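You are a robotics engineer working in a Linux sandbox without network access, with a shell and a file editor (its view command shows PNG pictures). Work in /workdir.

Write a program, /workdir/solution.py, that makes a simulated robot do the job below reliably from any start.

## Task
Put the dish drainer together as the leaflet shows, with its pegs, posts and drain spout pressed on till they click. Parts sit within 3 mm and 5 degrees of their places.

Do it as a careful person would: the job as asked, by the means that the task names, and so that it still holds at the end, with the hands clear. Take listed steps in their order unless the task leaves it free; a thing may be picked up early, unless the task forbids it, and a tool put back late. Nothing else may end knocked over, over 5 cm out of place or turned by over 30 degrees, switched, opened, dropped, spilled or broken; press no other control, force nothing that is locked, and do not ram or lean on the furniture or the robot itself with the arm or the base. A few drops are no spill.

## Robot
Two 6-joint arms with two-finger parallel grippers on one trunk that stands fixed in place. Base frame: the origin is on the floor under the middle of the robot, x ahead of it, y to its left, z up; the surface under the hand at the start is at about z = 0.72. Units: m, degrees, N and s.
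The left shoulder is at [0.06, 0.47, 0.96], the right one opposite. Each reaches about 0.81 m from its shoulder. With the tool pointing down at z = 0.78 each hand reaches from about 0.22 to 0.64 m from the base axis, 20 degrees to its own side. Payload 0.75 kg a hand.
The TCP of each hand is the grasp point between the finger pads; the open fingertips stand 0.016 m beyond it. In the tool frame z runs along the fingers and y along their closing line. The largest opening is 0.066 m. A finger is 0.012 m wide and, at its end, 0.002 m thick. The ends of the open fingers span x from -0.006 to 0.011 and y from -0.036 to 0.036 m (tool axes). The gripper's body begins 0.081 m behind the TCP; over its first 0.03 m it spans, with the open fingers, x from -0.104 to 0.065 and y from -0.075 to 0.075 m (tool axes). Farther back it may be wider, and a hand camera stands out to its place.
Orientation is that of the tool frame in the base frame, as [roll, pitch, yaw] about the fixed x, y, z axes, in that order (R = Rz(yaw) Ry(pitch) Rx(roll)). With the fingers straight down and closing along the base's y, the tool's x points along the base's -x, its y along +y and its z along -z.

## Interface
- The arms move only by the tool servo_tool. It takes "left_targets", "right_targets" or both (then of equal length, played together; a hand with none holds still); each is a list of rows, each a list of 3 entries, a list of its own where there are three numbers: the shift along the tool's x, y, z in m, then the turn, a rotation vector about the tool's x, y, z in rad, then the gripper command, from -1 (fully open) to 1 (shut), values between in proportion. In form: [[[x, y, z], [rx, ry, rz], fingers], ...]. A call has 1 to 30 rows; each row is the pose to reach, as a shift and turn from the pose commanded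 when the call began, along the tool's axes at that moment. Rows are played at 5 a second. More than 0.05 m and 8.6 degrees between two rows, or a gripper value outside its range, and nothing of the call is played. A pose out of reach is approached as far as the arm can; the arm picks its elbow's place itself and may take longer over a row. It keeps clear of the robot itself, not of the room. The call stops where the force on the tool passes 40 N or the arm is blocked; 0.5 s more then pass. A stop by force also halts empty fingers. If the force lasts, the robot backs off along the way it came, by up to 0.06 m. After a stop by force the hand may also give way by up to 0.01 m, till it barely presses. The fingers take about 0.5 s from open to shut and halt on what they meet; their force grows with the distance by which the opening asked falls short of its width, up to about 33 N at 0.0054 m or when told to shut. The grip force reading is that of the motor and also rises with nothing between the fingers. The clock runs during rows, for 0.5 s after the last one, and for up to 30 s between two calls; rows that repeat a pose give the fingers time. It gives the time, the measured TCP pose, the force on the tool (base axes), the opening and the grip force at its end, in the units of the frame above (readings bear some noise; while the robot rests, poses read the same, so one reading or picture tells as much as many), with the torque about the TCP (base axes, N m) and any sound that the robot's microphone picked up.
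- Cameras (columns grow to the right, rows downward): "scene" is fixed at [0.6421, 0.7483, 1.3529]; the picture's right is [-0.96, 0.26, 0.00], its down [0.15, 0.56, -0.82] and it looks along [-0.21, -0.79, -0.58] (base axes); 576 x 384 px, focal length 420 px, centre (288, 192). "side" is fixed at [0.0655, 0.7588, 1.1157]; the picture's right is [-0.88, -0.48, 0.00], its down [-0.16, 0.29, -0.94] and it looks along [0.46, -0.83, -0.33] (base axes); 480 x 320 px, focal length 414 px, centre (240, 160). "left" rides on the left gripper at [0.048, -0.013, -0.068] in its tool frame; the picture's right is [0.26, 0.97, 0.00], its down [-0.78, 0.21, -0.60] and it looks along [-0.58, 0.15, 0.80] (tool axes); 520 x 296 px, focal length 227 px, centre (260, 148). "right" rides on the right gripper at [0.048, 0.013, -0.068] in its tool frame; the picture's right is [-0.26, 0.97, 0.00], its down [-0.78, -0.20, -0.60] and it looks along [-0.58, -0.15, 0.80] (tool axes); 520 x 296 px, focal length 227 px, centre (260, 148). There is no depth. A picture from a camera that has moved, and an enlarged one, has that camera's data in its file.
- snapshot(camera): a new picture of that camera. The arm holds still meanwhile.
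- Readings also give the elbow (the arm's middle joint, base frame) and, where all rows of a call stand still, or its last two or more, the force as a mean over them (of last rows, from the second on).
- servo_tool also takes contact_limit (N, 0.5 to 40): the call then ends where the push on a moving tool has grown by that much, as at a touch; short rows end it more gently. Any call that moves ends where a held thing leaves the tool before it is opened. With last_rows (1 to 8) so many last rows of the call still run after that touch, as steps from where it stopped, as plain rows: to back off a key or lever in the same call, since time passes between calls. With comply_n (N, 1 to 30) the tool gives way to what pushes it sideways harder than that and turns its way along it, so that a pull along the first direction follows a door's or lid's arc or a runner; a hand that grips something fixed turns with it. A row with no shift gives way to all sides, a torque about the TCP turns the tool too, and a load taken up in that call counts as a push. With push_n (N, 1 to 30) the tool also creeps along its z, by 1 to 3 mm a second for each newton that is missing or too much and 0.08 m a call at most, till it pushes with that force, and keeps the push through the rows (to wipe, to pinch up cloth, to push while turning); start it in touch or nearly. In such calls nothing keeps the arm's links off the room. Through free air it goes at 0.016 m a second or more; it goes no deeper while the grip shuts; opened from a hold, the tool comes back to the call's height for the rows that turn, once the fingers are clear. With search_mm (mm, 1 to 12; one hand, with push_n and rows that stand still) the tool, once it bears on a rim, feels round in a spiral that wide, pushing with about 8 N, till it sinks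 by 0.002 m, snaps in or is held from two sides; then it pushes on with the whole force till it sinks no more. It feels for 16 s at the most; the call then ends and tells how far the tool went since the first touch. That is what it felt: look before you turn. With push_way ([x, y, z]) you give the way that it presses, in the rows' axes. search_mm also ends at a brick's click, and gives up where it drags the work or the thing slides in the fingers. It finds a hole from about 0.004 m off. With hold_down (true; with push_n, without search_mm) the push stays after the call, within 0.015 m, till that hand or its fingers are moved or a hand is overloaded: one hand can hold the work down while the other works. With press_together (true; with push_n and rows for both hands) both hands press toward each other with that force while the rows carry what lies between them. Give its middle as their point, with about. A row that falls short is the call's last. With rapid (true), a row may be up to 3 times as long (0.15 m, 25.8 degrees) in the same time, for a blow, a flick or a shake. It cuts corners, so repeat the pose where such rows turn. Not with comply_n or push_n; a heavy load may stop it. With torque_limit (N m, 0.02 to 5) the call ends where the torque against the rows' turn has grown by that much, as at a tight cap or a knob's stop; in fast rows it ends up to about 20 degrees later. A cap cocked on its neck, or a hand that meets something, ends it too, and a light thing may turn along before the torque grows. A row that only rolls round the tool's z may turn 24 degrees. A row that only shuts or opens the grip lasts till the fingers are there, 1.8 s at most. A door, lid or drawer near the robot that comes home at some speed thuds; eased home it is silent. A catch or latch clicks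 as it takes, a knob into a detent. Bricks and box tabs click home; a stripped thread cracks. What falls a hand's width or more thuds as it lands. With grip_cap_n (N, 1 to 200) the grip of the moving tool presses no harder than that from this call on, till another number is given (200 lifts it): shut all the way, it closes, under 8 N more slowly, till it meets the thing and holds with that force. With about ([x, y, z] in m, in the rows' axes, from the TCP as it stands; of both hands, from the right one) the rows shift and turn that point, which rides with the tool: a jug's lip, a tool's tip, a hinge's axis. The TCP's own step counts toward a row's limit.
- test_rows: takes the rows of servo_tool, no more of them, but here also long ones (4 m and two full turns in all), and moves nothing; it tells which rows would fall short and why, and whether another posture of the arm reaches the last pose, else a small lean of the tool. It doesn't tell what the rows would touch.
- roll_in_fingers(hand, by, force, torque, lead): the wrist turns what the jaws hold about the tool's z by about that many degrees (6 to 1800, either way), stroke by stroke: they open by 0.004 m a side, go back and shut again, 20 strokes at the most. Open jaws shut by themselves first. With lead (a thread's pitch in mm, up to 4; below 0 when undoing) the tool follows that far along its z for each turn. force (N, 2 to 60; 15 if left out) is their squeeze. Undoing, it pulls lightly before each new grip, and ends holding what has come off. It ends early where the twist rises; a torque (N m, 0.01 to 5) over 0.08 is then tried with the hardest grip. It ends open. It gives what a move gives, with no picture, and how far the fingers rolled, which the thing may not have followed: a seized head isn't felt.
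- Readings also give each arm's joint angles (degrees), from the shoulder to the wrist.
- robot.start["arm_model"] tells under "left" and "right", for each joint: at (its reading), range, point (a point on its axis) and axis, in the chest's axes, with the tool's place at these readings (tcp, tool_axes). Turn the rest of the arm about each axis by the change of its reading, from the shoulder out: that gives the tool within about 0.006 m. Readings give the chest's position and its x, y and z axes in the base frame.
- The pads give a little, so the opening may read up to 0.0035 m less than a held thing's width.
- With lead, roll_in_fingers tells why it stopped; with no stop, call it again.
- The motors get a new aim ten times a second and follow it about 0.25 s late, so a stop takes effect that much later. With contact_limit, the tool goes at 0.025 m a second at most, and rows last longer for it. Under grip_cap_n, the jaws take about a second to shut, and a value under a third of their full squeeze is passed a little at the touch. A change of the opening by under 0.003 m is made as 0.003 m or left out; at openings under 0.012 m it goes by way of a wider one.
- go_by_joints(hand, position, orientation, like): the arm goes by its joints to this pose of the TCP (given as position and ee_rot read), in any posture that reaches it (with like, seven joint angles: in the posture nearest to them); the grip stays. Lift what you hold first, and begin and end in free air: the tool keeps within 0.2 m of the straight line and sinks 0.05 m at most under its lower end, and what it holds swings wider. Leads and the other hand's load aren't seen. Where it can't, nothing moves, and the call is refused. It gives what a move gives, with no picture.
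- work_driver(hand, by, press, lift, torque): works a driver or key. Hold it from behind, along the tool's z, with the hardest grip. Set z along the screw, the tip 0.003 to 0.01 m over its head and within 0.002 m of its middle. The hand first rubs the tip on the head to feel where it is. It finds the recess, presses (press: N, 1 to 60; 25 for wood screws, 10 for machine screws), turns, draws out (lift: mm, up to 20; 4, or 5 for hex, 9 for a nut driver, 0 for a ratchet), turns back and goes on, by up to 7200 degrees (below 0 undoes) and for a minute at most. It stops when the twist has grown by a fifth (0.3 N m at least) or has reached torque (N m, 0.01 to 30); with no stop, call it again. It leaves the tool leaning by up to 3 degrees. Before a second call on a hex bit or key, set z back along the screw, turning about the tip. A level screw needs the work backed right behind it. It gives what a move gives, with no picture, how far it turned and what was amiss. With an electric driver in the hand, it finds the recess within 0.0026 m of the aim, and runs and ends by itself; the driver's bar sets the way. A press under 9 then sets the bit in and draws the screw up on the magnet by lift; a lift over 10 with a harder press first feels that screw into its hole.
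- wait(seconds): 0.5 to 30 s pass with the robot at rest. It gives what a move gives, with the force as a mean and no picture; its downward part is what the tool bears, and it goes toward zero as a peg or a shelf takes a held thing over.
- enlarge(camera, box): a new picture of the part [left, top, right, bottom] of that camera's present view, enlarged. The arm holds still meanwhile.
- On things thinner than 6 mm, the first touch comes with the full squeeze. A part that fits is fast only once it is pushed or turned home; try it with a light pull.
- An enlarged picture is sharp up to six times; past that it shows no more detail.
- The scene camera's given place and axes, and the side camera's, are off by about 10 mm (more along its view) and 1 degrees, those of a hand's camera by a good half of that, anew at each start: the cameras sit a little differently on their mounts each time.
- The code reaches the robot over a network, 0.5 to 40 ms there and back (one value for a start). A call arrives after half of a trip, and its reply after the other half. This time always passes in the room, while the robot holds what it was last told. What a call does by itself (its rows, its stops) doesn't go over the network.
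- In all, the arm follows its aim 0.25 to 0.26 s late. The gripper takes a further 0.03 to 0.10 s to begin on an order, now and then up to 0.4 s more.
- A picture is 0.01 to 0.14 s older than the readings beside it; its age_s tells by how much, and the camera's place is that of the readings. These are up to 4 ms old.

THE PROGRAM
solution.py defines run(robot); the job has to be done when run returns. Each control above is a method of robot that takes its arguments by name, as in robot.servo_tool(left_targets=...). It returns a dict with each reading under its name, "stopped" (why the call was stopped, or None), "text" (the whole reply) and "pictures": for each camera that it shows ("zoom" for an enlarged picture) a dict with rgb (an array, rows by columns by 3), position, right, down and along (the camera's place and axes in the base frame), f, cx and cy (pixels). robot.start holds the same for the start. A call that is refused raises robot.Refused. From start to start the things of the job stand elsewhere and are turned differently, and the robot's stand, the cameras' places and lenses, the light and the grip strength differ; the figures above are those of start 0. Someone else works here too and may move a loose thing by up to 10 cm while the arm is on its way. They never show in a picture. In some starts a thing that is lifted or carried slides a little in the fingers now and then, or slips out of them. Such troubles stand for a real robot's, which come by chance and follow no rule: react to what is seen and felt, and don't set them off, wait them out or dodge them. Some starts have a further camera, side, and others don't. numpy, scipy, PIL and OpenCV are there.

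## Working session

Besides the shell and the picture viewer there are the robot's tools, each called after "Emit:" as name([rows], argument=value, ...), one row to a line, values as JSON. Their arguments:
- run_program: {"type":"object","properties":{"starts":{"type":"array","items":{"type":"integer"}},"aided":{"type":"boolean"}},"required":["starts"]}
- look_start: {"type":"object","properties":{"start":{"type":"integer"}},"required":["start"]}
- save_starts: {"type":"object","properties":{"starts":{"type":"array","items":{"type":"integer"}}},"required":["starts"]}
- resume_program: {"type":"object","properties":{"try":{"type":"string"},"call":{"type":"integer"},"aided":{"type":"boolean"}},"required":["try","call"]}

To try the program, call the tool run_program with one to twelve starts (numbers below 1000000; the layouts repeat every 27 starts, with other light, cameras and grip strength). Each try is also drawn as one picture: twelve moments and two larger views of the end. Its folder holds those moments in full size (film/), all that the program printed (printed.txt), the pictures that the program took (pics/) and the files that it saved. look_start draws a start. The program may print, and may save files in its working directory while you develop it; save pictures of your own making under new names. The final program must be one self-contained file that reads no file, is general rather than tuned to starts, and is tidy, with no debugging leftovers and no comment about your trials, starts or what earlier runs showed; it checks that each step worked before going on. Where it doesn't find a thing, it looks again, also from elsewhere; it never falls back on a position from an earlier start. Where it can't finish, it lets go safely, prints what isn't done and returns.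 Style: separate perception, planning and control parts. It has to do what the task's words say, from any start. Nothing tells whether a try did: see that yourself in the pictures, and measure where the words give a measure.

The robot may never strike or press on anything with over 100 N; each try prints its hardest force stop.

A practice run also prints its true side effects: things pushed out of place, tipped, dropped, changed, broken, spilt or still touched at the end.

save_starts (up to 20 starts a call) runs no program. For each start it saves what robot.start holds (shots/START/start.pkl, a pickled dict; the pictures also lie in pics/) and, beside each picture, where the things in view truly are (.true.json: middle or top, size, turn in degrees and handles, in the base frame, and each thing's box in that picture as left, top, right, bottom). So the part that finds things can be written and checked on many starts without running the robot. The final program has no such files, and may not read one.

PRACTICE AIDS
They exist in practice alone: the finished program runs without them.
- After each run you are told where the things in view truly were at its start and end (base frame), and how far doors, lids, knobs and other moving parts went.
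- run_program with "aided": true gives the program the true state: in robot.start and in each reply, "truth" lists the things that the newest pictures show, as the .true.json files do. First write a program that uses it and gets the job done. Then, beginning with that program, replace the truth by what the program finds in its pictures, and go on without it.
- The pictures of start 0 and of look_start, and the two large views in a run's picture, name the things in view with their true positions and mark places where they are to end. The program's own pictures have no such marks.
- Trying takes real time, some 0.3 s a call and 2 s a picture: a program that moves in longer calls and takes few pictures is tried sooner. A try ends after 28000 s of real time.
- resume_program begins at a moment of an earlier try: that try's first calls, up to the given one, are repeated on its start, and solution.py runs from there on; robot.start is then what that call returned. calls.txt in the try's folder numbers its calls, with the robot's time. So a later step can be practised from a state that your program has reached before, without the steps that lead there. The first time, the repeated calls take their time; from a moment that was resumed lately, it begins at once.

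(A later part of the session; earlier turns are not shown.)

```bash
cd /workdir && cat src/j_parts.py src/k_plan.py
```

```text
# =============================================================================
# Planning, 1: how each kind of part may be held, and where it belongs.
# =============================================================================

FINGERTIP = np.array([3 * MM, 0, 15.55 * MM, 1])
WRIST = np.array([0, 0, -HAND, 1])


def grasps(point, closing, width, cost=0.0, beyond=10, tilts=range(0, 360, 10)):
    """All ways to close along a line on a point (mm), with the fingertips so far beyond it."""
    return [(pose(np.multiply(point, MM), turn_onto(Y, closing) @ rot(Y * tilt * DEG))
             @ pose(beyond * MM * Z - FINGERTIP[:3]), width * MM, cost) for tilt in tilts]


def rail_grasps():
    """Across the rail anywhere along it, also askew, with the fingertips just clear of the table."""
    for along, roll, tilt in itertools.product(range(-147, 148, 21), range(-25, 26, 5), range(-60, 61, 10)):
        height = max(4 - abs(roll) / 6, 1.2) + 12 * abs(math.sin(roll * DEG)) + 4.5 * abs(math.sin(tilt * DEG))
        tips = pose((along * MM, 0, height * MM), rot(X * roll * DEG) @ rot(Y * (180 + tilt) * DEG))
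        yield tips @ pose(-FINGERTIP[:3]), 19.6 * MM, (along / 70) ** 2 + (roll / 8) ** 2


class Kind:
    """turns: how many turns about its z look alike; mouth: how far from home it meets its seat (mm);
    tips: what has to find its way in (mm); clicks: whether it has to be pressed on."""

    def __init__(self, turns, mouth, tips, clicks, *families):
        self.turns = np.array([flat_pose(0, 0, 0, 2 * math.pi * k / turns) for k in range(turns)])
        self.mouth, self.tips, self.clicks = mouth * MM, np.array(tips) * MM, clicks
        self.grasps, self.widths, self.costs = map(np.array, zip(*itertools.chain(*families)))

    def nearest(self, home, T):
        """Of the poses that look like home, the one nearest to T."""
        return max(home @ self.turns, key=lambda turned: turned[:3, 0] @ T[:3, 0])


KINDS = {
    "tray": Kind(1, 0, [], False, *(grasps((NIPPLE[0] + aside, 158.4, 29), sign * Y, 2.6, abs(aside) / 10, 5)
                                    for aside in (-15, 0, 15) for sign in SIGNS)),
    "hoop": Kind(2, 16.7, [(45, 0, 0), (-45, 0, 0)], False,
                 *(grasps((0, 0, 88), rot(X * roll * DEG) @ Y, 11.8, beyond=8) for roll in range(-90, 91, 10)),
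                 *(grasps((sign * 45, 0, 55), closing, 5.8, 4, 6) for sign in SIGNS for closing in (X, Y))),
    "peg": Kind(24, 13.8, [(0, 0, 0)], True, grasps((0, 0, 88), Y, 15, 0.3), grasps((0, 0, 72), Y, 16),
                grasps((0, 0, 42), Y, 18, 0.3)),
    "cup": Kind(2, 12.3, [(28, 28, 0), (-28, 28, 0), (28, -28, 0), (-28, -28, 0)], False,
                *(grasps(np.cross(Z, across) * aside + Z * height, across, 56, abs(aside) / 20 + abs(height - 58) / 40)
                  for across in (X, Y) for aside in (-13, 0, 13) for height in (62, 45, 25))),
    "divider": Kind(2, 68.5, [(0, 24, 0), (0, -24, 0)], False, grasps((0, 0, 84), X, 11.3, beyond=7),
                    grasps((0, 0, 83), Y, 26.8, 1, 3),
                    *(grasps((0, aside, height), X, 3.7, 0.5, 7) for aside in (-14, 14) for height in (62, 44))),
    "spout": Kind(24, 13.6, [(0, 0, 0)], True, grasps((0, 0, 30), Y, 16.6, 0, 6), grasps((0, 0, 30), Y, 16.6, 1, 3),
                  grasps((0, 0, 41), Y, 16.6, 1, 6), grasps((0, 0, 8), Y, 20.7, 1, 6),
                  *(grasps((0, 0, 24.85), sign * Z, 49.7, 3, 4, [0]) for sign in SIGNS)),
    "post": Kind(24, 14.4, [(0, 0, 0)], True, grasps((0, 0, 60), Y, 16), grasps((0, 0, 45), Y, 16),
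                 grasps((0, 0, 24), Y, 16, 0.3)),
    "rail": Kind(2, 16.3, [(145, 0, 0), (-145, 0, 0)], False, rail_grasps()),
}


# The leaflet's steps: the kind of part, what it goes onto, and its seats there.
STEPS = (("hoop", "tray", [seat(0, y, TRAY_FLOOR) for y in HOOP_ROWS]),
         ("peg", "tray", [seat(x, y, 21) for x, y in PEG_STUDS]),
         ("cup", "tray", [seat(*CUP_FRAME[:2], TRAY_FLOOR)]),
         ("divider", "cup", [seat(0, 0, 3)]),
         ("spout", "tray", [pose(NIPPLE * MM, turn_onto(Z, -Y))]),
         ("post", "tray", [seat(x, y, 34.2) for x, y in CORNERS]),
         ("rail", "tray", [seat(x, 0, 104.1, math.pi / 2) for x in (90, -90)]))


# =============================================================================
# Planning, 2: grasps, handovers, places to watch from, and routes.
# =============================================================================

Hold = collections.namedtuple("Hold", "arm grasp width")
Plan = collections.namedtuple("Plan", "cost first meeting second seat")
NO_PLAN = Plan(math.inf, None, None, None, None)

LOWEST, HIGHEST = np.array([-150, -90, 19, -160, 10, -168]) * DEG, np.array([150, 68.5, 165, 160, 120, 168]) * DEG
EASY_LOW, EASY_HIGH = np.array([-120, -50, 50, -90, 30, -140]) * DEG, np.array([120, 61, 140, 90, 100, 140]) * DEG
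PRESSING = np.array([0, 4, 0, 0, 0, 0]) * DEG
SPARE_OPENING = 13 * MM
STAND_OFF = 35 * MM
LIFT = 35 * MM
HOVER = 20 * MM


def strain(angles):
    """How awkward postures are: endless near a joint's end, a straight elbow or a straight wrist."""
    share = np.maximum((EASY_LOW - angles) / (EASY_LOW - LOWEST), (angles - EASY_HIGH) / (HIGHEST - EASY_HIGH))
    return np.where(share <= 1, (1, 1, 4, 1, 2, 1) * share.clip(0) ** 2, np.inf).sum(-1)


def tightness(gap, least, ample):
    return math.inf if gap < least * MM else 2 * max((ample * MM - gap) / ((ample - least) * MM), 0) ** 2


def cheapest(guesses, extra, patience=40):
    """The index at which guess + extra(index) is least, and that sum. Extras are dear, and never negative."""
    best, least = None, math.inf
    for flat in np.argsort(guesses, axis=None)[:20000]:
        index = np.unravel_index(flat, guesses.shape)
        patience -= best is not None
        if guesses[index] >= least or patience < 0:
            break
        cost = guesses[index] + extra(*index)
        if cost < least:
            best, least = index, cost
    return best, least


def feasible(guesses, best, most=150):
    """The most promising grasps among those that there is room for."""
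    order = np.argsort(guesses)[:np.isfinite(guesses).sum()]
    return np.fromiter(itertools.islice((k for k in order if best(k)[1] < math.inf), most), int)


@functools.lru_cache(maxsize=None)
def finger_solids(opening):
    return solids_of([Thing("finger", pose(Y * opening / 2)), Thing("thumb", pose(-Y * opening / 2))])


def opening_for(width):
    return min(width + SPARE_OPENING, WIDEST)


def backed(tool, distance=STAND_OFF):
    return tool @ pose(-Z * distance)


class Planner:
    def __init__(self, scene):
        self.scene = scene

    def gap(self, solids, obstacles, limit):
        return min(solids.wire[:, 2].min() - self.scene.table.pose[2, 3], solids.gap(obstacles, limit))

    def crowding(self, arm, tool, width, obstacles, part):
        """How tight it is for the open hand at a grasp and on its way there."""
        fingers, palm = finger_solids(opening_for(width)), SHAPES[arm.side + " palm"].solids
        cost = sum(tightness((solids.wire @ tool[2, :3]).min() + tool[2, 3] - self.scene.table.pose[2, 3], least, ample)
                   for solids, least, ample in ((finger_solids(width), 0, 2), (palm, 7, 22)))
        # The robot keeps the hand off its own platform by where it reads it to be.
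        read, platform = SHOULDERS[arm.side] @ tool_pose(arm.angles_for(tool)), self.scene.platform.shape.solids
        for solids, place, others, least, ample in (
                (palm, tool, platform, 0, 6), (palm, read, platform, -2, 4), (palm, tool, obstacles, 5, 22),
                (fingers, tool, obstacles, 1, 6), (palm, tool, part, 6, 12), (fingers, tool, part, 1.5, 3),
                (fingers, backed(tool, STAND_OFF / 2), obstacles, 1.5, 6), (palm, backed(tool), obstacles, 7, 15)):
            if cost < math.inf:
                cost += tightness(solids.moved(place).gap(others, ample * MM), least, ample)
        return cost

    def options(self, arm, part, at, way, holds, widths, reserve=0.0):
        """For each grasp, what it costs to have the part at a pose and to move it out along a way: a guess,
        and a function that gives the best turn of the part and what the things around add to the guess."""
        turns = KINDS[part.kind].turns
        tools = at @ turns[:, None] @ holds
        tilt = np.arccos(-tools[..., 2, 2].clip(-1, 1))
        costs = strain(arm.angles_for(tools) + reserve) + np.where(tilt < 82 * DEG, (tilt / (50 * DEG)) ** 2, np.inf)
        costs += 0.3 * strain(arm.angles_for(pose(way) @ tools)) + 0.1 * strain(arm.angles_for(backed(tools)))
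        obstacles = solids_of(self.scene.obstacles(part, self.scene.platform)).near(at[:3, 3], 0.45)
        own, guesses = part.shape.solids.moved(at), costs.min(0)

        @functools.lru_cache(maxsize=None)
        def best(k):
            index, cost = cheapest(costs[:, k], lambda i: self.crowding(arm, tools[i, k], widths[k], obstacles, own))
            return turns[index or 0], cost - guesses[k]
        return guesses, best

    def plan(self, part, home, way, placers, at=None):
        """How to get a part home, coming in against a way: with one hand, or else from one hand to the other.
        With 'at', as if the part lay there."""
        kind, arms = KINDS[part.kind], self.scene.arms
        holds, widths, costs = kind.grasps, kind.widths, kind.costs
        holder = next((arm for arm in arms if arm.held is part), None)
        if holder and at is None:
            holds, widths, costs = np.r_[holds, [inv(part.local)]], np.r_[widths, holder.width], np.r_[costs, 0]
            takes = {holder: (np.r_[np.full(len(kind.costs), np.inf), 0], lambda k: (pose(), 0.0))}
        else:
            takes = {arm: self.options(arm, part, part.pose if at is None else at, Z * LIFT, holds, widths) for arm in arms}
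        reserve = PRESSING * kind.clicks * home[2, 2]
        puts = {arm: self.options(arm, part, home, way, holds, widths, reserve) for arm in placers}

        def single(arm):
            (take, taking), (put, putting) = takes[arm], puts[arm]
            index, cost = cheapest(take + put + costs, lambda k: taking(k)[1] + putting(k)[1], 100)
            if index is None:
                return NO_PLAN
            turn = taking(*index)[0]
            return Plan(cost, Hold(arm, turn @ holds[index], widths[index]), None, None, home @ putting(*index)[0] @ inv(turn))

        def double(giver):
            taker = self.scene.other(giver)
            (take, taking), (put, putting) = takes[giver], puts[taker]
            firsts, seconds = (feasible(guesses + costs, best) for guesses, best in (takes[giver], puts[taker]))
            one, two = holds[firsts], kind.turns[:, None] @ holds[seconds]
            tips, wrists = (np.linalg.norm((one @ point)[:, None, None] - two @ point, axis=-1) for point in (FINGERTIP, WRIST))
            guesses = 4 + (1.5 - tips / 0.03).clip(0) + (3 - wrists / 0.13).clip(0)
            guesses += (take + costs)[firsts, None, None] + (put + costs)[seconds]
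            guesses[(wrists < 0.25) | (tips < 18 * MM)] = np.inf

            def meeting(a, t, b):
                return self.meeting(Hold(giver, one[a], widths[firsts[a]]), Hold(taker, two[t, b], widths[seconds[b]]))

            def extra(a, t, b):
                cost = taking(firsts[a])[1] + putting(seconds[b])[1]
                return cost + meeting(a, t, b)[1] if cost < math.inf else cost

            index, cost = cheapest(guesses, extra, 200)
            if index is None:
                return NO_PLAN
            a, t, b = index
            turn = taking(firsts[a])[0]
            return Plan(cost, Hold(giver, turn @ one[a], widths[firsts[a]]), meeting(*index)[0] @ inv(turn),
                              Hold(taker, turn @ two[t, b], widths[seconds[b]]),
                              home @ putting(seconds[b])[0] @ inv(turn @ kind.turns[t]))

        plans = [NO_PLAN] + [single(arm) for arm in takes if arm in puts]
        if min(plan.cost for plan in plans) > 8:
            plans += [double(arm) for arm in takes if self.scene.other(arm) in puts]
        return min(plans, key=lambda plan: plan.cost)

    def free_spots(self, part):
        """Poses in which the part could lie on the table with room around it, in groups, the best first."""
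        others = [thing for thing in self.scene.things if thing is not part]
        obstacles, middles = solids_of(others), np.array([thing.middle for thing in others])
        feet = obstacles.wire[:, :2]
        low, high = np.maximum(middles.min(0)[:2], (0.29, -1)), feet.max(0) - 0.03
        spots = np.mgrid[low[0]:high[0]:0.02, feet[:, 1].min() + 0.03:high[1]:0.02].reshape(2, -1).T
        reach = cdist(spots, [shoulder[:2, 3] for shoulder in SHOULDERS.values()]).min(1)
        merits = cdist(spots, feet).min(1).clip(0, 0.09) - 0.3 * (reach - 0.45).clip(0) - 0.1 * cdist(spots, [part.middle[:2]])[:, 0]
        for _ in range(6):
            spot = spots[merits.argmax()]
            merits[cdist(spots, [spot])[:, 0] < 0.1] = -np.inf
            for rest in rests_of(part)[:2]:
                poses = [flat_pose(*spot, self.scene.table.pose[2, 3], yaw * DEG) @ rest for yaw in range(0, 360, 30)]
                yield [T for T in poses if part.shape.solids.moved(T).gap(obstacles, 0.02) > 0.015]

    def stopover(self, part, *onward):
        """How to lay the part on the table; if a home, a way and placers follow, so that it can go on there."""
        if not any(arm.held is part or self.hold(arm, part) for arm in self.scene.arms):
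            return NO_PLAN
        for poses in self.free_spots(part):
            plans = [self.plan(part, T, Z * LIFT, self.scene.arms) for T in poses]
            index, _ = cheapest(np.array([plan.cost for plan in plans]),
                                lambda k: self.plan(part, *onward, at=poses[k]).cost if onward else 0)
            if index:
                return plans[index[0]]
        return NO_PLAN

    def hold(self, arm, thing):
        """The best way for an arm to hold a thing where it is."""
        kind = KINDS[thing.kind]
        guesses, best = self.options(arm, thing, thing.pose, np.zeros(3), kind.grasps, kind.widths)
        index, _ = cheapest(guesses + kind.costs, lambda k: best(k)[1])
        return index and Hold(arm, best(*index)[0] @ kind.grasps[index], kind.widths[index])

    def meeting(self, first, second):
        """A pose of the part in the air at which both hands can hold it, and its cost."""
        hands = [[finger_solids(opening_for(hold.width)).moved(hold.grasp), SHAPES[hold.arm.side + " palm"].solids.moved(hold.grasp)]
                 for hold in (first, second)]
        shut = finger_solids(first.width).moved(first.grasp)
        cost = tightness(shut.gap(finger_solids(second.width).moved(second.grasp), 20 * MM), 9, 20)
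        if cost < math.inf:
            cost += tightness(Solids.join(hands[0]).gap(Solids.join(hands[1]), 15 * MM), 9, 15)
            cost += tightness(hands[0][1].gap(hands[1][1], 45 * MM), 25, 45)
        if cost == math.inf:
            return None, cost
        across = ((second.grasp - first.grasp) @ WRIST)[:3]
        level = turn_onto(across, second.arm.base.pose[:3, 3] - first.arm.base.pose[:3, 3])
        middle = (first.grasp[:3, 3] + second.grasp[:3, 3]) / 2
        poses = MEETING_POSES @ pose(-level @ middle, level)
        poses[:, 2, 3] += self.scene.table.pose[2, 3]
        costs = np.zeros(len(poses))
        for hold in (first, second):
            tools = poses @ hold.grasp
            costs += strain(hold.arm.angles_for(tools)) + 0.3 * strain(hold.arm.angles_for(backed(tools)))
            costs += np.where(tools[:, 2, 2] < 0.15, (1 + tools[:, 2, 2]) ** 2, np.inf)
        return poses[costs.argmin()], cost + costs.min()

    def moving_solids(self, arm, angles):
        tool, forearm = arm.tool_at(angles), arm.base.pose @ link_frames(angles + arm.joints.offsets)[3]
        riders = [thing for thing in self.scene.scenery() if thing.parent is arm.tool]
        return Solids.join([thing.shape.solids.moved(tool @ thing.local) for thing in riders]
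                           + [SHAPES["forearm"].solids.moved(forearm)])

    def obstacles(self, arm):
        return solids_of(self.scene.obstacles(arm.held) + self.scene.other(arm).body)

    def rest(self, arm):
        """A posture out of the way, on the arm's own side."""
        return np.array([math.copysign(10, -arm.base.pose[1, 3]), -25, 115, 0, 70, 0]) * DEG

    def route(self, arm, goal):
        """Postures that lead the arm to a goal clear of everything, or None."""
        obstacles, ends = self.obstacles(arm), (arm.angles, goal)
        tools = [arm.tool_at(angles) for angles in ends]
        gaps = [self.gap(self.moving_solids(arm, angles), obstacles, 40 * MM) for angles in ends]

        def raised(angles, tool):
            inward = unit((arm.base.pose - tool)[:3, 3] * (1, 1, 0))
            shifts = [(Z + inward * share) * height for height in (0.04, 0.08, 0.12, 0.17) for share in (0, 0.4)]
            postures = [arm.angles_for(shifted(tool, shift)) for shift in shifts + [-0.06 * tool[:3, 2]]]
            return [angles] + [posture for posture in postures if strain(posture) < math.inf]

        @functools.lru_cache(maxsize=None)
        def risk(a, b):
            count = int(norm(np.subtract(b, a) * (0.6, 0.6, 0.45, 0.25, 0.3, 0.15)) / 0.02 + 0.99)
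            total = 0.0
            for angles in np.linspace(a, b, count + 1)[1:]:
                place = arm.tool_at(angles)[:3, 3]
                allowed = min(gap - 2 * MM + 0.06 * norm(place - tool[:3, 3]) for gap, tool in zip(gaps, tools))
                gap = self.gap(self.moving_solids(arm, angles), obstacles, 40 * MM)
                total += 0.1 * tightness(gap, min(14, allowed / MM - 0.2 * abs(allowed / MM)), 40)
                if total == math.inf:
                    break
            return total

        middle = np.mean(ends, 0)
        detours = ([], [middle - np.array([0, 15, 0, 0, 0, 0]) * DEG], [np.r_[self.rest(arm)[:3], middle[3:]]])
        routes = [[ends[0], out] + detour + [back, goal]
                  for out in raised(ends[0], tools[0]) for detour in detours for back in raised(goal, tools[1])]
        lengths = np.array([np.linalg.norm(np.diff(route, axis=0) * (1, 1, 1, 0.5, 0.5, 0.3), axis=1).sum() for route in routes])

        def route_risk(k):
            total, stops = 0.0, list(map(tuple, routes[k]))
            for n in [0, -2] + list(range(1, len(stops) - 2)):
                total += risk(stops[n], stops[n + 1]) if total < math.inf else 0
            return total

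        index, _ = cheapest(lengths, route_risk, 12)
        return index and routes[index[0]][1:]

    def viewpoint(self, arm, points, busy=(), steep=35 * DEG, shun=(), height=0.0):
        """A posture from which the arm's camera sees the points, clear of the other arm in its busy postures,
        and from another side than the lines of sight that are to be shunned."""
        other, middle = self.scene.other(arm), points.mean(0)
        eye = arm.camera.local[:3, 3]
        aim = pose(rotation=turn_onto(np.array([0.012, 0, 0.012]) - eye, Z)) @ pose(-eye)
        nearest = max(0.17, 2.0 * np.linalg.norm(points - middle, axis=1).max())
        ranges = np.repeat(nearest + np.array([0, 0.05, 0.11, 0.19, 0.3]), len(VIEW_TURNS))
        sights = np.tile(VIEW_TURNS, (5, 1, 1))
        lines = sights[:, :3, 2]
        sights[:, :3, 3] = middle - lines * ranges[:, None]
        postures = arm.angles_for(sights @ aim)
        guesses = strain(postures) + 6 * ranges + ((np.arcsin(-lines[:, 2]) - steep) / (30 * DEG)) ** 2
        guesses += np.nan_to_num(np.linalg.norm(postures - arm.angles, axis=1)) * 0.3
        guesses[(sights @ aim)[:, 2, 3] < self.scene.table.pose[2, 3] + height] = np.inf
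        for line in shun:
            guesses += 1.5 * (lines @ unit(line)) ** 4
        hands = [self.moving_solids(other, angles) for angles in busy]
        things = [solids_of(self.scene.obstacles(arm.held, other.held))]
        blinds, obstacles = Solids.join(things + hands[-1:]), Solids.join([self.obstacles(arm)] + hands)

        @functools.lru_cache(maxsize=None)
        def hidden(place):
            rays = points - place
            return np.mean((1 - blinds.cast(np.array(place), rays)[0]) * np.linalg.norm(rays, axis=1) > 22 * MM)

        def extra(k):
            cost = 5 * hidden(tuple(sights[k, :3, 3].round(4)))
            return cost + tightness(self.gap(self.moving_solids(arm, postures[k]), obstacles, 55 * MM), 30, 55)

        index, _ = cheapest(guesses, extra, 120)
        return None if index is None else postures[index]


MEETING_POSES = np.array([pose((x, y, 0.21), rot(Z * yaw * DEG) @ rot(X * lean * DEG) @ rot(Y * roll * DEG))
                          for x in (0.38, 0.46) for y in (-0.05, 0.05) for yaw in (-25, 0, 25) for lean in (-20, 0, 20)
                          for roll in range(0, 360, 20)])
VIEW_TURNS = np.array([pose(rotation=rot(Z * yaw * DEG) @ rot(Y * (90 + dip) * DEG) @ rot(Z * roll * DEG))
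                       for yaw in range(0, 360, 15) for dip in (15, 27, 40, 55, 72) for roll in range(0, 360, 45)])
```

```bash
cd /workdir && cat src/m_control.py src/n_skill.py
```

```text
# =============================================================================
# Control, 1: driving an arm whose joints sag and stick.
# =============================================================================

class Trouble(Exception):
    """A step did not work."""


FRICTION = np.array([0.26, 0.68, 0.33, 0.08, 0.08, 0.18]) * DEG
EMPTY = 1 * MM
STIFFNESS = np.array([100, 280, 220, 40, 100, 20])
JOINT_ENDS = np.array([[-174, -103, 12, -174, 2, -174], [174, 69.7, 177, 174, 125, 174]]) * DEG


class Driver:
    """Moves one arm. A joint stays put while its command leads it by 'sag', give or take 'band'."""

    def __init__(self, scene, arm):
        self.scene, self.arm = scene, arm
        self.command, self.anchored = arm.angles, False
        self.sag, self.band = np.zeros(6), FRICTION
        self.opening = WIDEST
        self.heard = ""

    def note(self, reply):
        for arm in self.scene.arms:
            arm.read(reply)
        self.heard += " ".join(re.findall("heard.*", reply["text"]))

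    def anchor(self):
        """Rows count from the pose last commanded, so this commands a known one."""
        tool = SHOULDERS[self.arm.side] @ tool_pose(self.arm.angles + self.sag)
        self.command, self.anchored = self.arm.angles + self.sag, True
        self.note(self.scene.robot.go_by_joints(
            hand=self.arm.side, position=tool[:3, 3].tolist(), like=self.arm.joint_readings,
            orientation=Rotation.from_matrix(tool[:3, :3]).as_euler("xyz", True).tolist()))

    def play(self, commands):
        def in_rows(a, b):
            step = between(tool_pose(a), tool_pose(b))
            return np.linspace(a, b, int(max(norm(step[:3]) / (45 * MM), norm(step[3:]) / (8 * DEG))) + 2)[1:]

        commands = np.vstack([in_rows(a, b) for a, b in zip([self.command, *commands], commands)])
        for first in range(0, len(commands), 30):
            batch = commands[first:first + 30]
            steps = inv(tool_pose(self.command)) @ np.array([tool_pose(angles) for angles in batch])
            fingers = float(np.clip(1 - 2 * self.opening / WIDEST, -1, 1))
            rows = [[step[:3, 3].tolist(), rotvec(step).tolist(), fingers] for step in steps]
            reply = self.scene.robot.servo_tool(**{self.arm.side + "_targets": rows})
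            self.note(reply)
            self.command = batch[-1]
            if reply["stopped"] or "out of reach" in reply["text"]:
                self.command, self.anchored = self.arm.angles, False
                raise Trouble(reply["stopped"] or f"the {self.arm.side} arm fell short")
            for arm in self.scene.arms:
                if arm.held and arm.width < EMPTY:
                    raise Trouble(f"the {arm.held.kind} slipped out")

    def follow(self, path, learning, load=0.0):
        """Leads the joints along a path. In free air, where they end teaches their sag and band."""
        path = np.vstack([self.arm.angles, path])
        if np.isnan(path).any():
            raise Trouble(f"out of the {self.arm.side} arm's reach")
        ways = np.tanh(np.diff(path, axis=0) / (0.06 * DEG))
        commands = np.clip(path[1:] + self.sag + self.band * ways + load, *JOINT_ENDS)
        self.play(commands)
        expected = path[0]
        for command in commands - self.sag:
            expected = np.clip(expected, command - self.band, command + self.band)
        lag = expected - self.arm.angles
        way = np.tanh((expected + self.arm.angles - 2 * path[-2]) / (0.1 * DEG))
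        self.sag = np.clip(self.sag + learning * lag, -4 * DEG, 4 * DEG)
        self.band = np.clip(self.band + min(learning, 0.12) * lag * way, 0.6 * FRICTION, 1.5 * FRICTION)

    def travel(self, corners):
        """Goes smoothly through a list of postures."""
        corners = np.vstack([self.arm.angles, corners])
        marks = np.r_[0, np.cumsum(np.linalg.norm(np.diff(corners, axis=0) / (3, 3, 4, 5.5, 5.5, 6.5), axis=1) / DEG)]
        count = int(marks[-1] * 1.25 + 3.5)
        paces = np.cumsum(np.minimum(np.minimum(np.arange(count) + 1, count - np.arange(count) - 0.5), 3))
        self.follow(np.array([np.interp(paces / paces[-1] * marks[-1], marks, column) for column in corners.T]).T, 0.7)
        if not self.anchored:
            self.anchor()

    def slide(self, goal, pace=10 * MM, learning=0.4):
        """Moves the tool along a straight line."""
        start = self.arm.tool.pose
        step = between(start, goal)
        count = int(max(norm(step[:3]) / pace, norm(step[3:]) / (3 * DEG))) + 1
        shares = np.r_[(np.arange(count) + 0.7) / count, 1]
        self.follow(self.arm.angles_for(np.array([nudged(start, step * share) for share in shares])), learning)

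    def steer(self, goal, learning=0.3):
        self.follow(self.arm.angles_for(goal), learning)

    def bear(self, goal, force, point):
        """Holds a pose while pushing at a point with a force."""
        levers = jacobian(self.arm.angles + self.arm.joints.offsets, apply(inv(self.arm.base.pose), point))[:3]
        self.follow(self.arm.angles_for(goal), 0, force @ levers / STIFFNESS)

    def miss(self, goal, points=None):
        """How far points that ride with the tool are from where the goal would have them."""
        points = np.zeros((1, 3)) if points is None else apply(inv(self.arm.tool.pose), points)
        return np.linalg.norm(apply(goal, points) - apply(self.arm.tool.pose, points), axis=1).max()

    def settle(self, goal, tolerance, points=None, tries=8):
        for _ in range(tries):
            if self.miss(goal, points) < tolerance:
                return
            self.steer(goal)

    def creep(self, goal, pace):
        """Moves along a straight line in steps, each of which makes up for the errors of the last."""
        start = self.arm.tool.pose
        step = between(start, goal)
        count = int(norm(step[:3]) / pace) + 1
        for k in range(count):
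            self.steer(nudged(start, step * (k + 1) / count), 0.2)

    def grip(self, opening):
        self.opening = min(opening, WIDEST)
        self.play([self.arm.angles + self.sag] * 3)


# =============================================================================
# Control, 2: taking a part, passing it on and setting it into its seat.
# =============================================================================

PINCH = pose(FINGERTIP[:3] - 7 * MM * Z)
SLACKS_IN_HAND = spread((0.5, 0.1, 0.5), (1, 1.5, 1)), spread((3, 0.5, 3), (3, 6, 3))
SLACKS_ON_TABLE = spread(0.2, 0.05) * LEVEL, spread(4, 2) * LEVEL
SLACKS_IN_SEAT = spread(0.3, 0.5), spread(3, 5)


class Hands:
    def __init__(self, scene, planner):
        self.scene, self.planner = scene, planner
        self.drivers = {arm: Driver(scene, arm) for arm in scene.arms}
        for driver in self.drivers.values():
            driver.anchor()

    def holder(self, part):
        return next(arm for arm in self.scene.arms if arm.held is part)

    def go(self, arm, posture):
        if np.isnan(posture).any():
            raise Trouble(f"out of the {arm.side} arm's reach")
        route, other = self.planner.route(arm, posture), self.scene.other(arm)
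        if not route and not other.held:
            self.drivers[other].travel(self.planner.route(other, self.planner.rest(other)) or [other.angles])
            route = self.planner.route(arm, posture)
        if not route:
            raise Trouble(f"no free way for the {arm.side} arm")
        self.drivers[arm].travel(route)

    def rest(self, arm):
        if norm(arm.angles - self.planner.rest(arm)) > 10 * DEG:
            self.go(arm, self.planner.rest(arm))

    def make_room(self, arm, tool):
        other = self.scene.other(arm)
        hand = self.planner.moving_solids(arm, arm.angles_for(tool))
        if not other.held and hand.gap(solids_of(other.body), 0.08) < 0.08:
            self.rest(other)

    def watch(self, arm, points, busy=(), **wishes):
        posture = self.planner.viewpoint(arm, points, busy, **wishes)
        if posture is None:
            self.rest(arm)
        else:
            self.go(arm, posture)

    def review(self, part, points=None, names=None):
        """Looks how the part sits in the hand now."""
        scene, pinch = self.scene, self.holder(part).tool.pose @ PINCH
        if scene.follow(part, scene.pictures(part.points() if points is None else points, names), SLACKS_IN_HAND, pinch):
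            return
        pivot = (inv(part.pose) @ pinch)[:3, 3]
        guesses = pinch @ scattered(np.tile(inv(pinch) @ part.pose, (GUESSES // 3, 1, 1)), pivot, spread((7, 1, 7), (8, 30, 8)))
        around = np.vstack([apply(T, part.shape.points[::10]) for T in guesses[:30]])
        if not scene.find(part, guesses, FREE, scene.pictures(around)):
            raise Trouble(f"the {part.kind} isn't to be made out in the hand")

    def confirm(self, thing, names=None):
        """Looks whether a thing is still where it was."""
        if any(arm.held is thing for arm in self.scene.arms):
            return self.review(thing, names=names)
        level = thing.parent is self.scene.table and thing.pose[2, 2] > 0.999
        if not self.scene.follow(thing, self.scene.pictures(thing.points(), names), SLACKS_ON_TABLE if level else SLACKS_IN_SEAT):
            if names:
                return self.confirm(thing)
            self.scene.lose(thing)
            raise Trouble(f"the {thing.kind} isn't where it was")

    def grasp(self, thing, hold):
        arm, driver = hold.arm, self.drivers[hold.arm]
        self.make_room(arm, thing.pose @ hold.grasp)
        driver.opening = opening_for(hold.width)
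        self.go(arm, arm.angles_for(backed(thing.pose @ hold.grasp)))
        if isinstance(thing.parent, Thing):
            self.confirm(thing.parent)
        self.confirm(thing)
        driver.slide(backed(thing.pose @ hold.grasp, 20 * MM))
        driver.settle(backed(thing.pose @ hold.grasp, 20 * MM), 2 * MM, tries=3)
        self.confirm(thing, [arm.side])
        driver.slide(thing.pose @ hold.grasp, 7 * MM)
        driver.settle(thing.pose @ hold.grasp, 1.2 * MM, tries=5)
        driver.grip(0.0)
        if not max(hold.width - 5 * MM, EMPTY) < arm.width < hold.width + 4 * MM:
            raise Trouble(f"the fingers missed the {thing.kind}")

    def take(self, part, hold):
        """Grasps a part, which brings it midway between the fingers."""
        self.grasp(part, hold)
        pinch, aimed = hold.arm.tool.pose @ PINCH, part.pose @ hold.grasp @ PINCH
        closing = pinch[:3, 1]
        centred = shifted(part.pose, closing * (closing @ (pinch - aimed)[:3, 3]))
        self.scene.attach(part, hold.arm.tool, centred, spread((1.5, 0.4, 1.5), (2, 3, 2)), pinch)
        if part.kind == "rail":  # Grasped askew, it may turn flat against the pads.
            self.scene.belief.loosen(part, np.r_[0, 0, 0, X * hold.grasp[2, 1] * 0.7], part.pose @ pose(part.shape.middle))

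    def lift(self, part):
        arm = self.holder(part)
        self.drivers[arm].creep(shifted(arm.tool.pose, Z * 20 * MM), 6 * MM)
        self.drivers[arm].slide(shifted(arm.tool.pose, Z * (LIFT - 20 * MM)))
        self.review(part)

    def carry(self, part, target):
        arm = self.holder(part)
        self.make_room(arm, target @ inv(part.local))
        self.go(arm, arm.angles_for(target @ inv(part.local)))
        self.review(part)

    def let_go(self, arm, onto=None):
        """Opens a little at first, so that a part settles between the fingers, and backs away."""
        driver, width = self.drivers[arm], arm.width
        if arm.held:
            driver.grip(width + 5.5 * MM)
            self.scene.attach(arm.held, onto or self.scene.table, arm.held.pose, spread(1, 2))
        driver.grip(opening_for(width))
        driver.slide(backed(arm.tool.pose))

    def hand_over(self, part, plan):
        giver = self.holder(part)
        self.carry(part, plan.meeting)
        self.check_hold(part, plan.first)
        self.take(part, plan.second)
        self.let_go(giver)
        self.review(part)

    def check_hold(self, part, hold):
        step = between(hold.grasp, inv(part.local))
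        if norm(step[:3]) > 7 * MM or norm(step[3:]) > 10 * DEG:
            raise Trouble(f"the {part.kind} has slid in the fingers")

    def recover(self):
        """Notes what has slipped out, and frees the hands that are shut on anything but their own part."""
        for arm in self.scene.arms:
            if arm.held and arm.width < EMPTY:
                self.scene.lose(arm.held)
        for arm, driver in self.drivers.items():
            with contextlib.suppress(Trouble):
                if bool(arm.held) == bool(driver.opening):
                    self.let_go(arm)

    def lay_down(self, part, target):
        arm = self.holder(part)
        self.carry(part, shifted(target, Z * LIFT))
        self.drivers[arm].slide(shifted(target, Z * 8 * MM) @ inv(part.local))
        self.drivers[arm].creep(target @ inv(part.local), 2.5 * MM)
        self.let_go(arm)
        self.confirm(part)


class Fitting:
    """Setting one held part into its seat."""

    def __init__(self, hands, part, base, seat):
        self.hands, self.scene, self.part, self.base, self.seat = hands, hands.scene, part, base, seat
        self.kind, self.arm = KINDS[part.kind], hands.holder(part)
        self.driver, self.hold = hands.drivers[self.arm], Hold(self.arm, inv(part.local), self.arm.width)

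    def home(self, height=0.0):
        return self.base.pose @ self.seat @ pose(Z * height)

    def goal(self, height):
        return self.home(height) @ inv(self.part.local)

    def offsets(self):
        return apply(inv(self.home()) @ self.part.pose, self.kind.tips) - self.kind.tips

    def height(self):
        return self.offsets()[:, 2].mean()

    def astray(self):
        return np.linalg.norm(self.offsets()[:, :2], axis=1).max()

    def mouth_points(self):
        return np.vstack([apply(self.home(self.kind.mouth + height * MM), self.kind.tips) for height in (-10, 0, 20)])

    def review(self, points=None, names=None):
        self.scene.belief.loosen(self.base, spread((0.2, 0.2, 0), (0, 0, 0.05)))
        self.hands.review(self.part, points, names)

    def approach(self):
        arm, mouth = self.arm, self.kind.mouth
        postures = [arm.angles_for(tool) for tool in (self.goal(mouth + HOVER), self.goal(0), self.goal(mouth))]
        self.hands.watch(self.scene.other(arm), self.mouth_points(), postures)
        self.hands.go(arm, postures[0])
        self.hands.confirm(self.scene.first("tray"))
        self.hands.review(self.part, np.r_[self.part.points(), self.mouth_points()])
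        self.hands.check_hold(self.part, self.hold)
        self.driver.slide(self.goal(mouth + 6 * MM))

    def enter(self):
        """Pecks at the mouth: the arm's aim scatters by more than the part's play."""
        mouth, aim = self.kind.mouth, np.zeros(3)
        for _ in range(15):
            self.hands.review(self.part, self.mouth_points())
            for height in (4, 3, 2.5, 2, 2):
                if self.astray() < 0.9 * MM and mouth + 0.5 * MM < self.height() < mouth + 4.5 * MM:
                    break
                self.driver.steer(self.goal(mouth + height * MM))
                say("aim", self.arm, self.part, self.home())
            for depth in (1, 3, 6):
                self.driver.steer(shifted(self.goal(mouth - depth * MM), aim), 0)
                say("peck", self.arm, self.part, self.home())
                if self.height() < mouth - 2.5 * MM or self.astray() > 1.6 * MM:
                    break
            self.review(self.mouth_points())
            say("seen", self.arm, self.part, self.home())
            if self.offsets()[:, 2].max() < mouth - 1.5 * MM and self.astray() < 3 * MM:
                return
            self.driver.steer(self.goal(mouth + 3 * MM))
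            self.hands.check_hold(self.part, self.hold)
        raise Trouble(f"the {self.part.kind} doesn't go in")

    def push(self, force, ahead=0.0):
        self.driver.bear(self.goal(self.height() - ahead), -force * self.home()[:3, 2], self.part.pose[:3, 3])

    def sink(self):
        force = 0
        while force < 6 and self.height() > 0.4 * MM:
            before = self.height()
            self.push(force, min(before, max(3 * MM, before / 6)))
            force = force + 2 if self.height() > before - 0.5 * MM else max(force - 1, 0)
            say(f"sink {force}", self.arm, self.part, self.home())
        self.review()
        say("sunk", self.arm, self.part, self.home())
        if self.height() > (8 if self.kind.clicks else 2.5) * MM:
            raise Trouble(f"the {self.part.kind} sticks on its way in")

    def press(self):
        """Presses till the part clicks. The other hand holds the tray against a level push."""
        axis, helper = self.home()[:3, 2], self.hands.drivers[self.scene.other(self.arm)]
        level = axis[2] < 0.5
        if level:
            hold = self.hands.planner.hold(helper.arm, self.base)
            if not hold:
                raise Trouble("the tray can't be held")
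            self.push(0)
            self.hands.grasp(self.base, hold)
        stay = helper.arm.tool.pose

        def bear(force):
            if level:
                helper.bear(stay, max(force - 4, 0) * axis - min(force, 6) * Z, stay[:3, 3])
            self.push(force)

        force = 5
        while not self.clicked() and force < 45 and norm(self.arm.force) < 34:
            force += 4
            bear(force)
            if level:
                self.scene.belief.loosen(self.base, spread((3, 3, 0), (0, 0, 1)))
            self.review(names=[arm.side for arm in self.scene.arms])
            say(f"press {force} {self.base.pose[:2,3]/MM} {yaw_of(self.base.pose)/DEG:.1f} {helper.arm.force}", self.arm, self.part, self.home())
        if level:
            for force in np.linspace(force, 0, 5)[1:]:
                bear(force)
            self.hands.let_go(helper.arm)
            self.scene.belief.loosen(self.base, spread((3, 3, 0), (0, 0, 1)))
            self.review(self.base.points())

    def clicked(self):
        return any(re.search("snap|click", driver.heard) for driver in self.hands.drivers.values())

    def withdraw(self):
        out = self.kind.mouth + HOVER - self.height()
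        if out > 0 and self.astray() < 15 * MM and self.arm.width > EMPTY:
            self.driver.creep(shifted(self.arm.tool.pose, self.home()[:3, 2] * out), 5 * MM)

    def run(self, entered):
        for driver in self.hands.drivers.values():
            driver.heard = ""
        try:
            if not entered:
                self.approach()
                self.enter()
            self.sink()
            if self.kind.clicks:
                self.press()
        except Trouble:
            if not self.clicked():
                self.withdraw()
                raise
            self.hands.recover()
        self.push(0)
        self.hands.let_go(self.arm, self.base)
```

```bash
cd /workdir && cat exp/dev.py exp/main.py build.sh; ls runs/021_start8 | head -50; ls tmp | head -100; ls shots | head -50
```

```text
# ---------------------------------------------------------------- development only
import pickle, time, json
np.set_printoptions(precision=2, suppress=True, linewidth=220)
def draw(matches, pictures, scale=1):
    out=[]
    for p in pictures:
        im=cv2.resize(np.clip(p.rgb[:,:,::-1],0,255).astype(np.uint8),None,fx=scale,fy=scale,interpolation=cv2.INTER_CUBIC)
        for m in matches:
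            if m.picture is p:
                for px,w in zip(m.pixels,m.weights):
                    cv2.circle(im,tuple(np.round((px+0.5)*scale-0.5).astype(int)),1,(0,255,0) if w>0.5 else (0,0,255),-1)
        out.append(im)
    return out
def tile(ims,cols):
    h=max(i.shape[0] for i in ims); w=max(i.shape[1] for i in ims); M=np.zeros(((len(ims)+cols-1)//cols*h,cols*w,3),np.uint8)
    for k,i in enumerate(ims): M[k//cols*h:k//cols*h+i.shape[0],k%cols*w:k%cols*w+i.shape[1]]=i
    return M
def kind_of(t): return [k for k in ('hoop','peg','post','rail','cup','divider','spout') if k in t['name']][0]
def truth_layout(start):
    tr={}
    for c in ('scene','side','left','right'):
        for t in json.load(open(f'/workdir/shots/{start%27}/pics/000_{c}.true.json'))['things']: tr[t['name'],tuple(t['centre'])]=t
    W=[]
    for t in tr.values():
        k=kind_of(t); x,y,z=t['centre']; yaw=t['yaw']*DEG
        if k in('hoop','peg','post','divider'): T=flat_pose(x,y,0.728,0)
        elif k=='spout': T=pose((x,y,0.7295),rot(Z*yaw)@rot(Y*93*DEG))@pose(-Z*0.025)
        else: T=flat_pose(x,y,0.72,yaw+(math.pi/2 if k=='cup' else 0))
        W.append((k,T))
        if k=='divider': c=np.array([x+0.09,y-0.33,0.72])
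    return [('tray',pose(c)),('peg board',pose(c+[0.07,-0.32,0])),('hoop board',pose(c+[0.05,0.282,0])),('divider stand',pose(c+[-0.09,0.33,0]))]+W
def scene_from_truth(robot,start,sig=None):
    sc=Scene(robot); W=truth_layout(start); f=f'/workdir/tmp/leaf{start%27}.pkl'
    W.append(('leaflet',W[0][1]@(pickle.load(open(f,'rb')) if os.path.exists(f) else flat_pose(.225,.04,0,0))))
    for t in sc.kit:
        i=[k for k,_ in W].index(t.kind); sc.attach(t,t.parent,W.pop(i)[1],spread(2,1)*(LEVEL if t.parent is sc.table else 0.5))
    sc.missing=[]
    return sc
def describe(arm,T):
    return f"{arm.side[0]} tilt {angle_between(T[:3,2],-Z)/DEG:.0f} roll {math.asin(T[2,1])/DEG:.0f} q {np.round(arm.angles_for(T)/DEG).astype(int).tolist()}"
def describe_plan(part,plan):
    s=describe(plan.first.arm,part.pose@plan.first.grasp)+f" at {np.round(apply(plan.first.grasp,FINGERTIP[:3]-8*MM*Z)/MM).astype(int).tolist()}"
    last=plan.second or plan.first
    if plan.second: s+=' >> '+describe(plan.first.arm,plan.meeting@plan.first.grasp)+' | '+describe(last.arm,plan.meeting@last.grasp)+f" at {np.round(apply(last.grasp,FINGERTIP[:3]-8*MM*Z)/MM).astype(int).tolist()}"
    return s+' -> '+describe(last.arm,plan.seat@last.grasp)
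import os,builtins
def print(*a,**k):
    if '/runs/' in os.getcwd():
        with open('log.txt','a') as f: builtins.print(*a,file=f)
    else: builtins.print(*a)
def start_number(): return int(os.getcwd().split('start')[-1].split('_')[0])
DBG=dict(n=0,truth={},save=True,time=0)
_fit0=fit
_pic0=Picture.__init__
def _pic(self,shot,camera): _pic0(self,shot,camera); self.raw=shot['rgb']
Picture.__init__=_pic
def fit(belief,pictures,things,scenery):
    m=_fit0(belief,pictures,things,scenery)
    if DBG['save'] and pictures and any(t.kind=='finger' for t in things):
        cv2.imwrite(f"look{DBG['n']:03d}.jpg",tile(draw(m,pictures),2))
        pickle.dump(([dict(rgb=cv2.imencode('.jpg',p.raw,[1,96])[1],f=p.f,cx=p.centre[0]+.5,cy=p.centre[1]+.5,pose=p.camera.pose) for p in pictures],[(t.kind,t.pose) for t in scenery]),open(f"look{DBG['n']:03d}.pkl",'wb')); DBG['n']+=1
    DBG['m']=m
    return m
class Spy:
    def __init__(self,robot): self.r=robot; self.start=robot.start; self.Refused=robot.Refused; self.calls=0
    def __getattr__(self,name):
        def call(**k):
            rep=getattr(self.r,name)(**k); self.calls+=1
            DBG['last']=rep; DBG['time']=rep.get('time',DBG['time'])
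            if 'truth' in rep: DBG['truth']=rep['truth']
            if name=='servo_tool':
                DBG['move']=rep
                extra=[l for l in rep['text'].split('\n') if not re.match(r'(left|right)(_| joints allow)|time|chest',l) and l.strip()]
                if extra and extra!=DBG.get('extra'): print('   TEXT',extra)
                DBG['extra']=extra
            return rep
        return call
def truth_of(thing):
    tr=DBG['truth']; tr=tr['things'] if isinstance(tr,dict) and 'things' in tr else tr
    if thing.kind=='tray': return ''
    c=[t for t in tr if kind_of(t)==thing.kind]
    if not c: return ''
    t=min(c,key=lambda t:norm(t['centre']-thing.middle))
    return f"truth-est {(t['centre']-thing.middle)/MM} tilt {t['tilt']} yaw {t['yaw']}"
def say(tag,arm,part,ref=None):
    s=f"[{DBG['time']:.0f}s L{DBG['n']-1}] {tag} w {arm.width/MM:.1f} F {np.round(arm.force)}"
    if ref is not None:
        d=between(pose(),inv(ref)@part.pose); s+=f" off {d[:3]/MM} {d[3:]/DEG}"
    print(s,'sup %.2f'%(support(DBG['m'],[part]) or -1),truth_of(part),flush=True)

def register():
    import sys,types
    m=types.ModuleType(__name__); m.__dict__.update(globals()); sys.modules['<run_path>']=m
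def checkpoint(name,robot,scene,*state):
    register(); pickle.dump(PLAYS,open('plays.pkl','wb'))
    scene.robot=None; pickle.dump((scene,)+state,open(f'ck_{name}_{robot.calls+DBG.get("calls0",0)}.pkl','wb')); scene.robot=robot
def restore(path,robot):
    register()
    state=pickle.load(open(path,'rb')); state[0].robot=robot; DBG['calls0']=int(path.split('_')[-1][:-4]); return state

PLAYS=[]
_play0=Driver.play
def _play(self,commands):
    q0=self.arm.angles; t0=DBG['time']
    try: _play0(self,commands)
    finally: PLAYS.append(dict(side=self.arm.side,q0=q0,c=np.array(commands),q=self.arm.angles,t0=t0,t=DBG['time'],F=self.arm.force,held=self.arm.held and self.arm.held.kind,tag=DBG.get('tag')))
Driver.play=_play

def stamp(): return f"[{DBG['time']:.0f}s L{DBG['n']-1}]"
def wrap_method(cls,name,after):
    f=getattr(cls,name)
    def g(self,*a,**k):
        t=time.time(); r=f(self,*a,**k); DBG['dt']=time.time()-t; after(self,r,*a,**k); return r
    setattr(cls,name,g)
DBG['merits']=[]
def _mer(self,r,thing,sup,pictures,**k):
    DBG['merits'].append(-1 if r is None else round(float(r),2)); DBG['trial']=DBG['m']
wrap_method(Scene,'try_out',_mer)
def _dump(tag,pictures):
    m=DBG.get('trial') or []; ps=list({id(x.picture):x.picture for x in m}.values())[:6] or pictures
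    if ps and DBG['save']: DBG['k']=DBG.get('k',0)+1; cv2.imwrite(f"miss{DBG['n']:03d}_{DBG['k']}_{tag.replace(' ','')}.jpg",tile(draw(m,ps),2))
def _find(self,r,thing,guesses,freedom,pictures):
    if DBG['merits'] or r: print(stamp(),'FOUND' if r else 'no',thing.kind,DBG['merits'],f"{thing.middle/MM} yaw {yaw_of(thing.pose)/DEG:.0f} up {thing.pose[2,2]:.2f} cov {coverage(DBG['m'],thing):.2f}" if r else '',f"{DBG['dt']:.0f}s")
    if not r and DBG['merits']: _dump(thing.kind,pictures)
    DBG['merits']=[]
wrap_method(Scene,'find',_find)
def _follow(self,r,thing,pictures,*a):
    m=DBG['merits']
    if not r or max(m)<0.45 or m[0]<max(m)-0.025: print(stamp(),'follow',thing.kind,m,r)
    if not r: _dump(thing.kind,pictures)
    DBG['merits']=[]
wrap_method(Scene,'follow',_follow)
def before(cls,name,fn):
    f=getattr(cls,name)
    def g(self,*a,**k): fn(self,*a,**k); return f(self,*a,**k)
    setattr(cls,name,g)
before(Lookout,'scan',lambda self,spot,*a,**k: print(stamp(),'scan',np.array(spot),np.array(a),k))
before(Job,'fetch',lambda self,part,plan,goal: print(stamp(),'=====',part.kind,f'{plan.cost:.0f}',describe_plan(part,plan)))
def _filled(self,r,place):
    p=min((t for t in self.scene.kit if t.kind==place.kind),key=lambda t:norm(place.offset(t)[:3,3])); d=between(pose(),place.offset(p))
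    print(stamp(),'DONE' if place.part else 'NOT YET',place.kind,d[:3]/MM,d[3:]/DEG,truth_of(p))
wrap_method(Job,'fill',_filled)
def _ck(self,place):
    self.scene.robot and checkpoint(f'{self.places.index(place)}{place.kind}',self.scene.robot,self.scene,self)
before(Job,'fill',_ck)
def run(robot):
    robot=Spy(robot); DBG['truth']=robot.start.get('truth',[]); t0=time.time()
    try:
        if RESUME:
            job=restore(RESUME,robot)[1]; Lookout.survey=lambda self:None
        else: job=Job(robot)
        if ONLY is not None and not RESUME: job.places=[job.places[k] for k in ONLY]
        job.work(); job.finish()
    except Exception:
        import traceback; print(traceback.format_exc())
    print('real',time.time()-t0)
RESUME=None
ONLY=None
#!/bin/bash
# build.sh [experiment [python line]]  -> solution.py ; always refreshes tmp/lib.py
cd /workdir; export LC_ALL=C; cat src/*.py exp/dev.py > tmp/lib.py
if [ -n "$1" ]; then cat tmp/lib.py exp/$1.py > solution.py; echo "$2" >> solution.py; else cat src/*.py | grep -v '^ *say(' > solution.py; fi
python3 -m py_compile solution.py
calls.txt
ck_0post_2296.pkl
ck_0post_2301.pkl
ck_0post_2307.pkl
ck_0post_2311.pkl
ck_0post_2334.pkl
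ck_0post_2355.pkl
ck_0post_2375.pkl
ck_0post_2397.pkl
ck_0post_2418.pkl
ck_0post_2438.pkl
film
film.png
log.txt
look000.jpg
look000.pkl
look001.jpg
look001.pkl
look002.jpg
look002.pkl
look003.jpg
look003.pkl
look004.jpg
look004.pkl
look005.jpg
look005.pkl
look006.jpg
look006.pkl
look007.jpg
look007.pkl
look008.jpg
look008.pkl
look009.jpg
look009.pkl
look010.jpg
look010.pkl
look011.jpg
look011.pkl
look012.jpg
look012.pkl
look013.jpg
look013.pkl
look014.jpg
look014.pkl
look015.jpg
look015.pkl
look016.jpg
look016.pkl
look017.jpg
look017.pkl
a.png
all3.sh
b.png
ba.pkl
ba.py
c1.py
c2.py
c3.py
c4.py
c5.py
c6.py
cams.pkl
d0.jpg
d1.jpg
d1.py
d10.jpg
d11.jpg
d12.jpg
d13.jpg
d14.jpg
d15.jpg
d16.jpg
d17.jpg
d18.jpg
d19.jpg
d2.jpg
d20.jpg
d21.jpg
d22.jpg
d23.jpg
d24.jpg
d25.jpg
d26.jpg
d3.jpg
d4.jpg
d5.jpg
d6.jpg
d7.jpg
d8.jpg
d9.jpg
ed.py
err.pkl
err.py
err2.py
fake.py
fake_start0
fing.py
fing2.py
id1.py
id2.py
id3.py
id4.py
l1.png
l1.py
l2.py
leaf0.pkl
leaf1.pkl
leaf10.pkl
leaf11.pkl
leaf12.pkl
leaf13.pkl
leaf14.pkl
leaf15.pkl
leaf16.pkl
leaf17.pkl
leaf18.pkl
leaf19.pkl
leaf2.pkl
leaf20.pkl
leaf21.pkl
leaf22.pkl
leaf23.pkl
leaf24.pkl
leaf25.pkl
leaf26.pkl
leaf3.pkl
leaf4.pkl
leaf5.pkl
leaf6.pkl
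leaf7.pkl
leaf8.pkl
leaf9.pkl
lib.py
lib0.py
mont.py
o1
o1.txt
o2
o2.txt
p1.py
plot.py
r1.py
r2.py
show.py
t1.py
t2.py
t3.py
t4.py
v.png
w1.py
0
1
10
11
12
13
14
15
16
17
18
19
2
20
21
22
23
24
25
26
3
4
5
6
7
8
9
```

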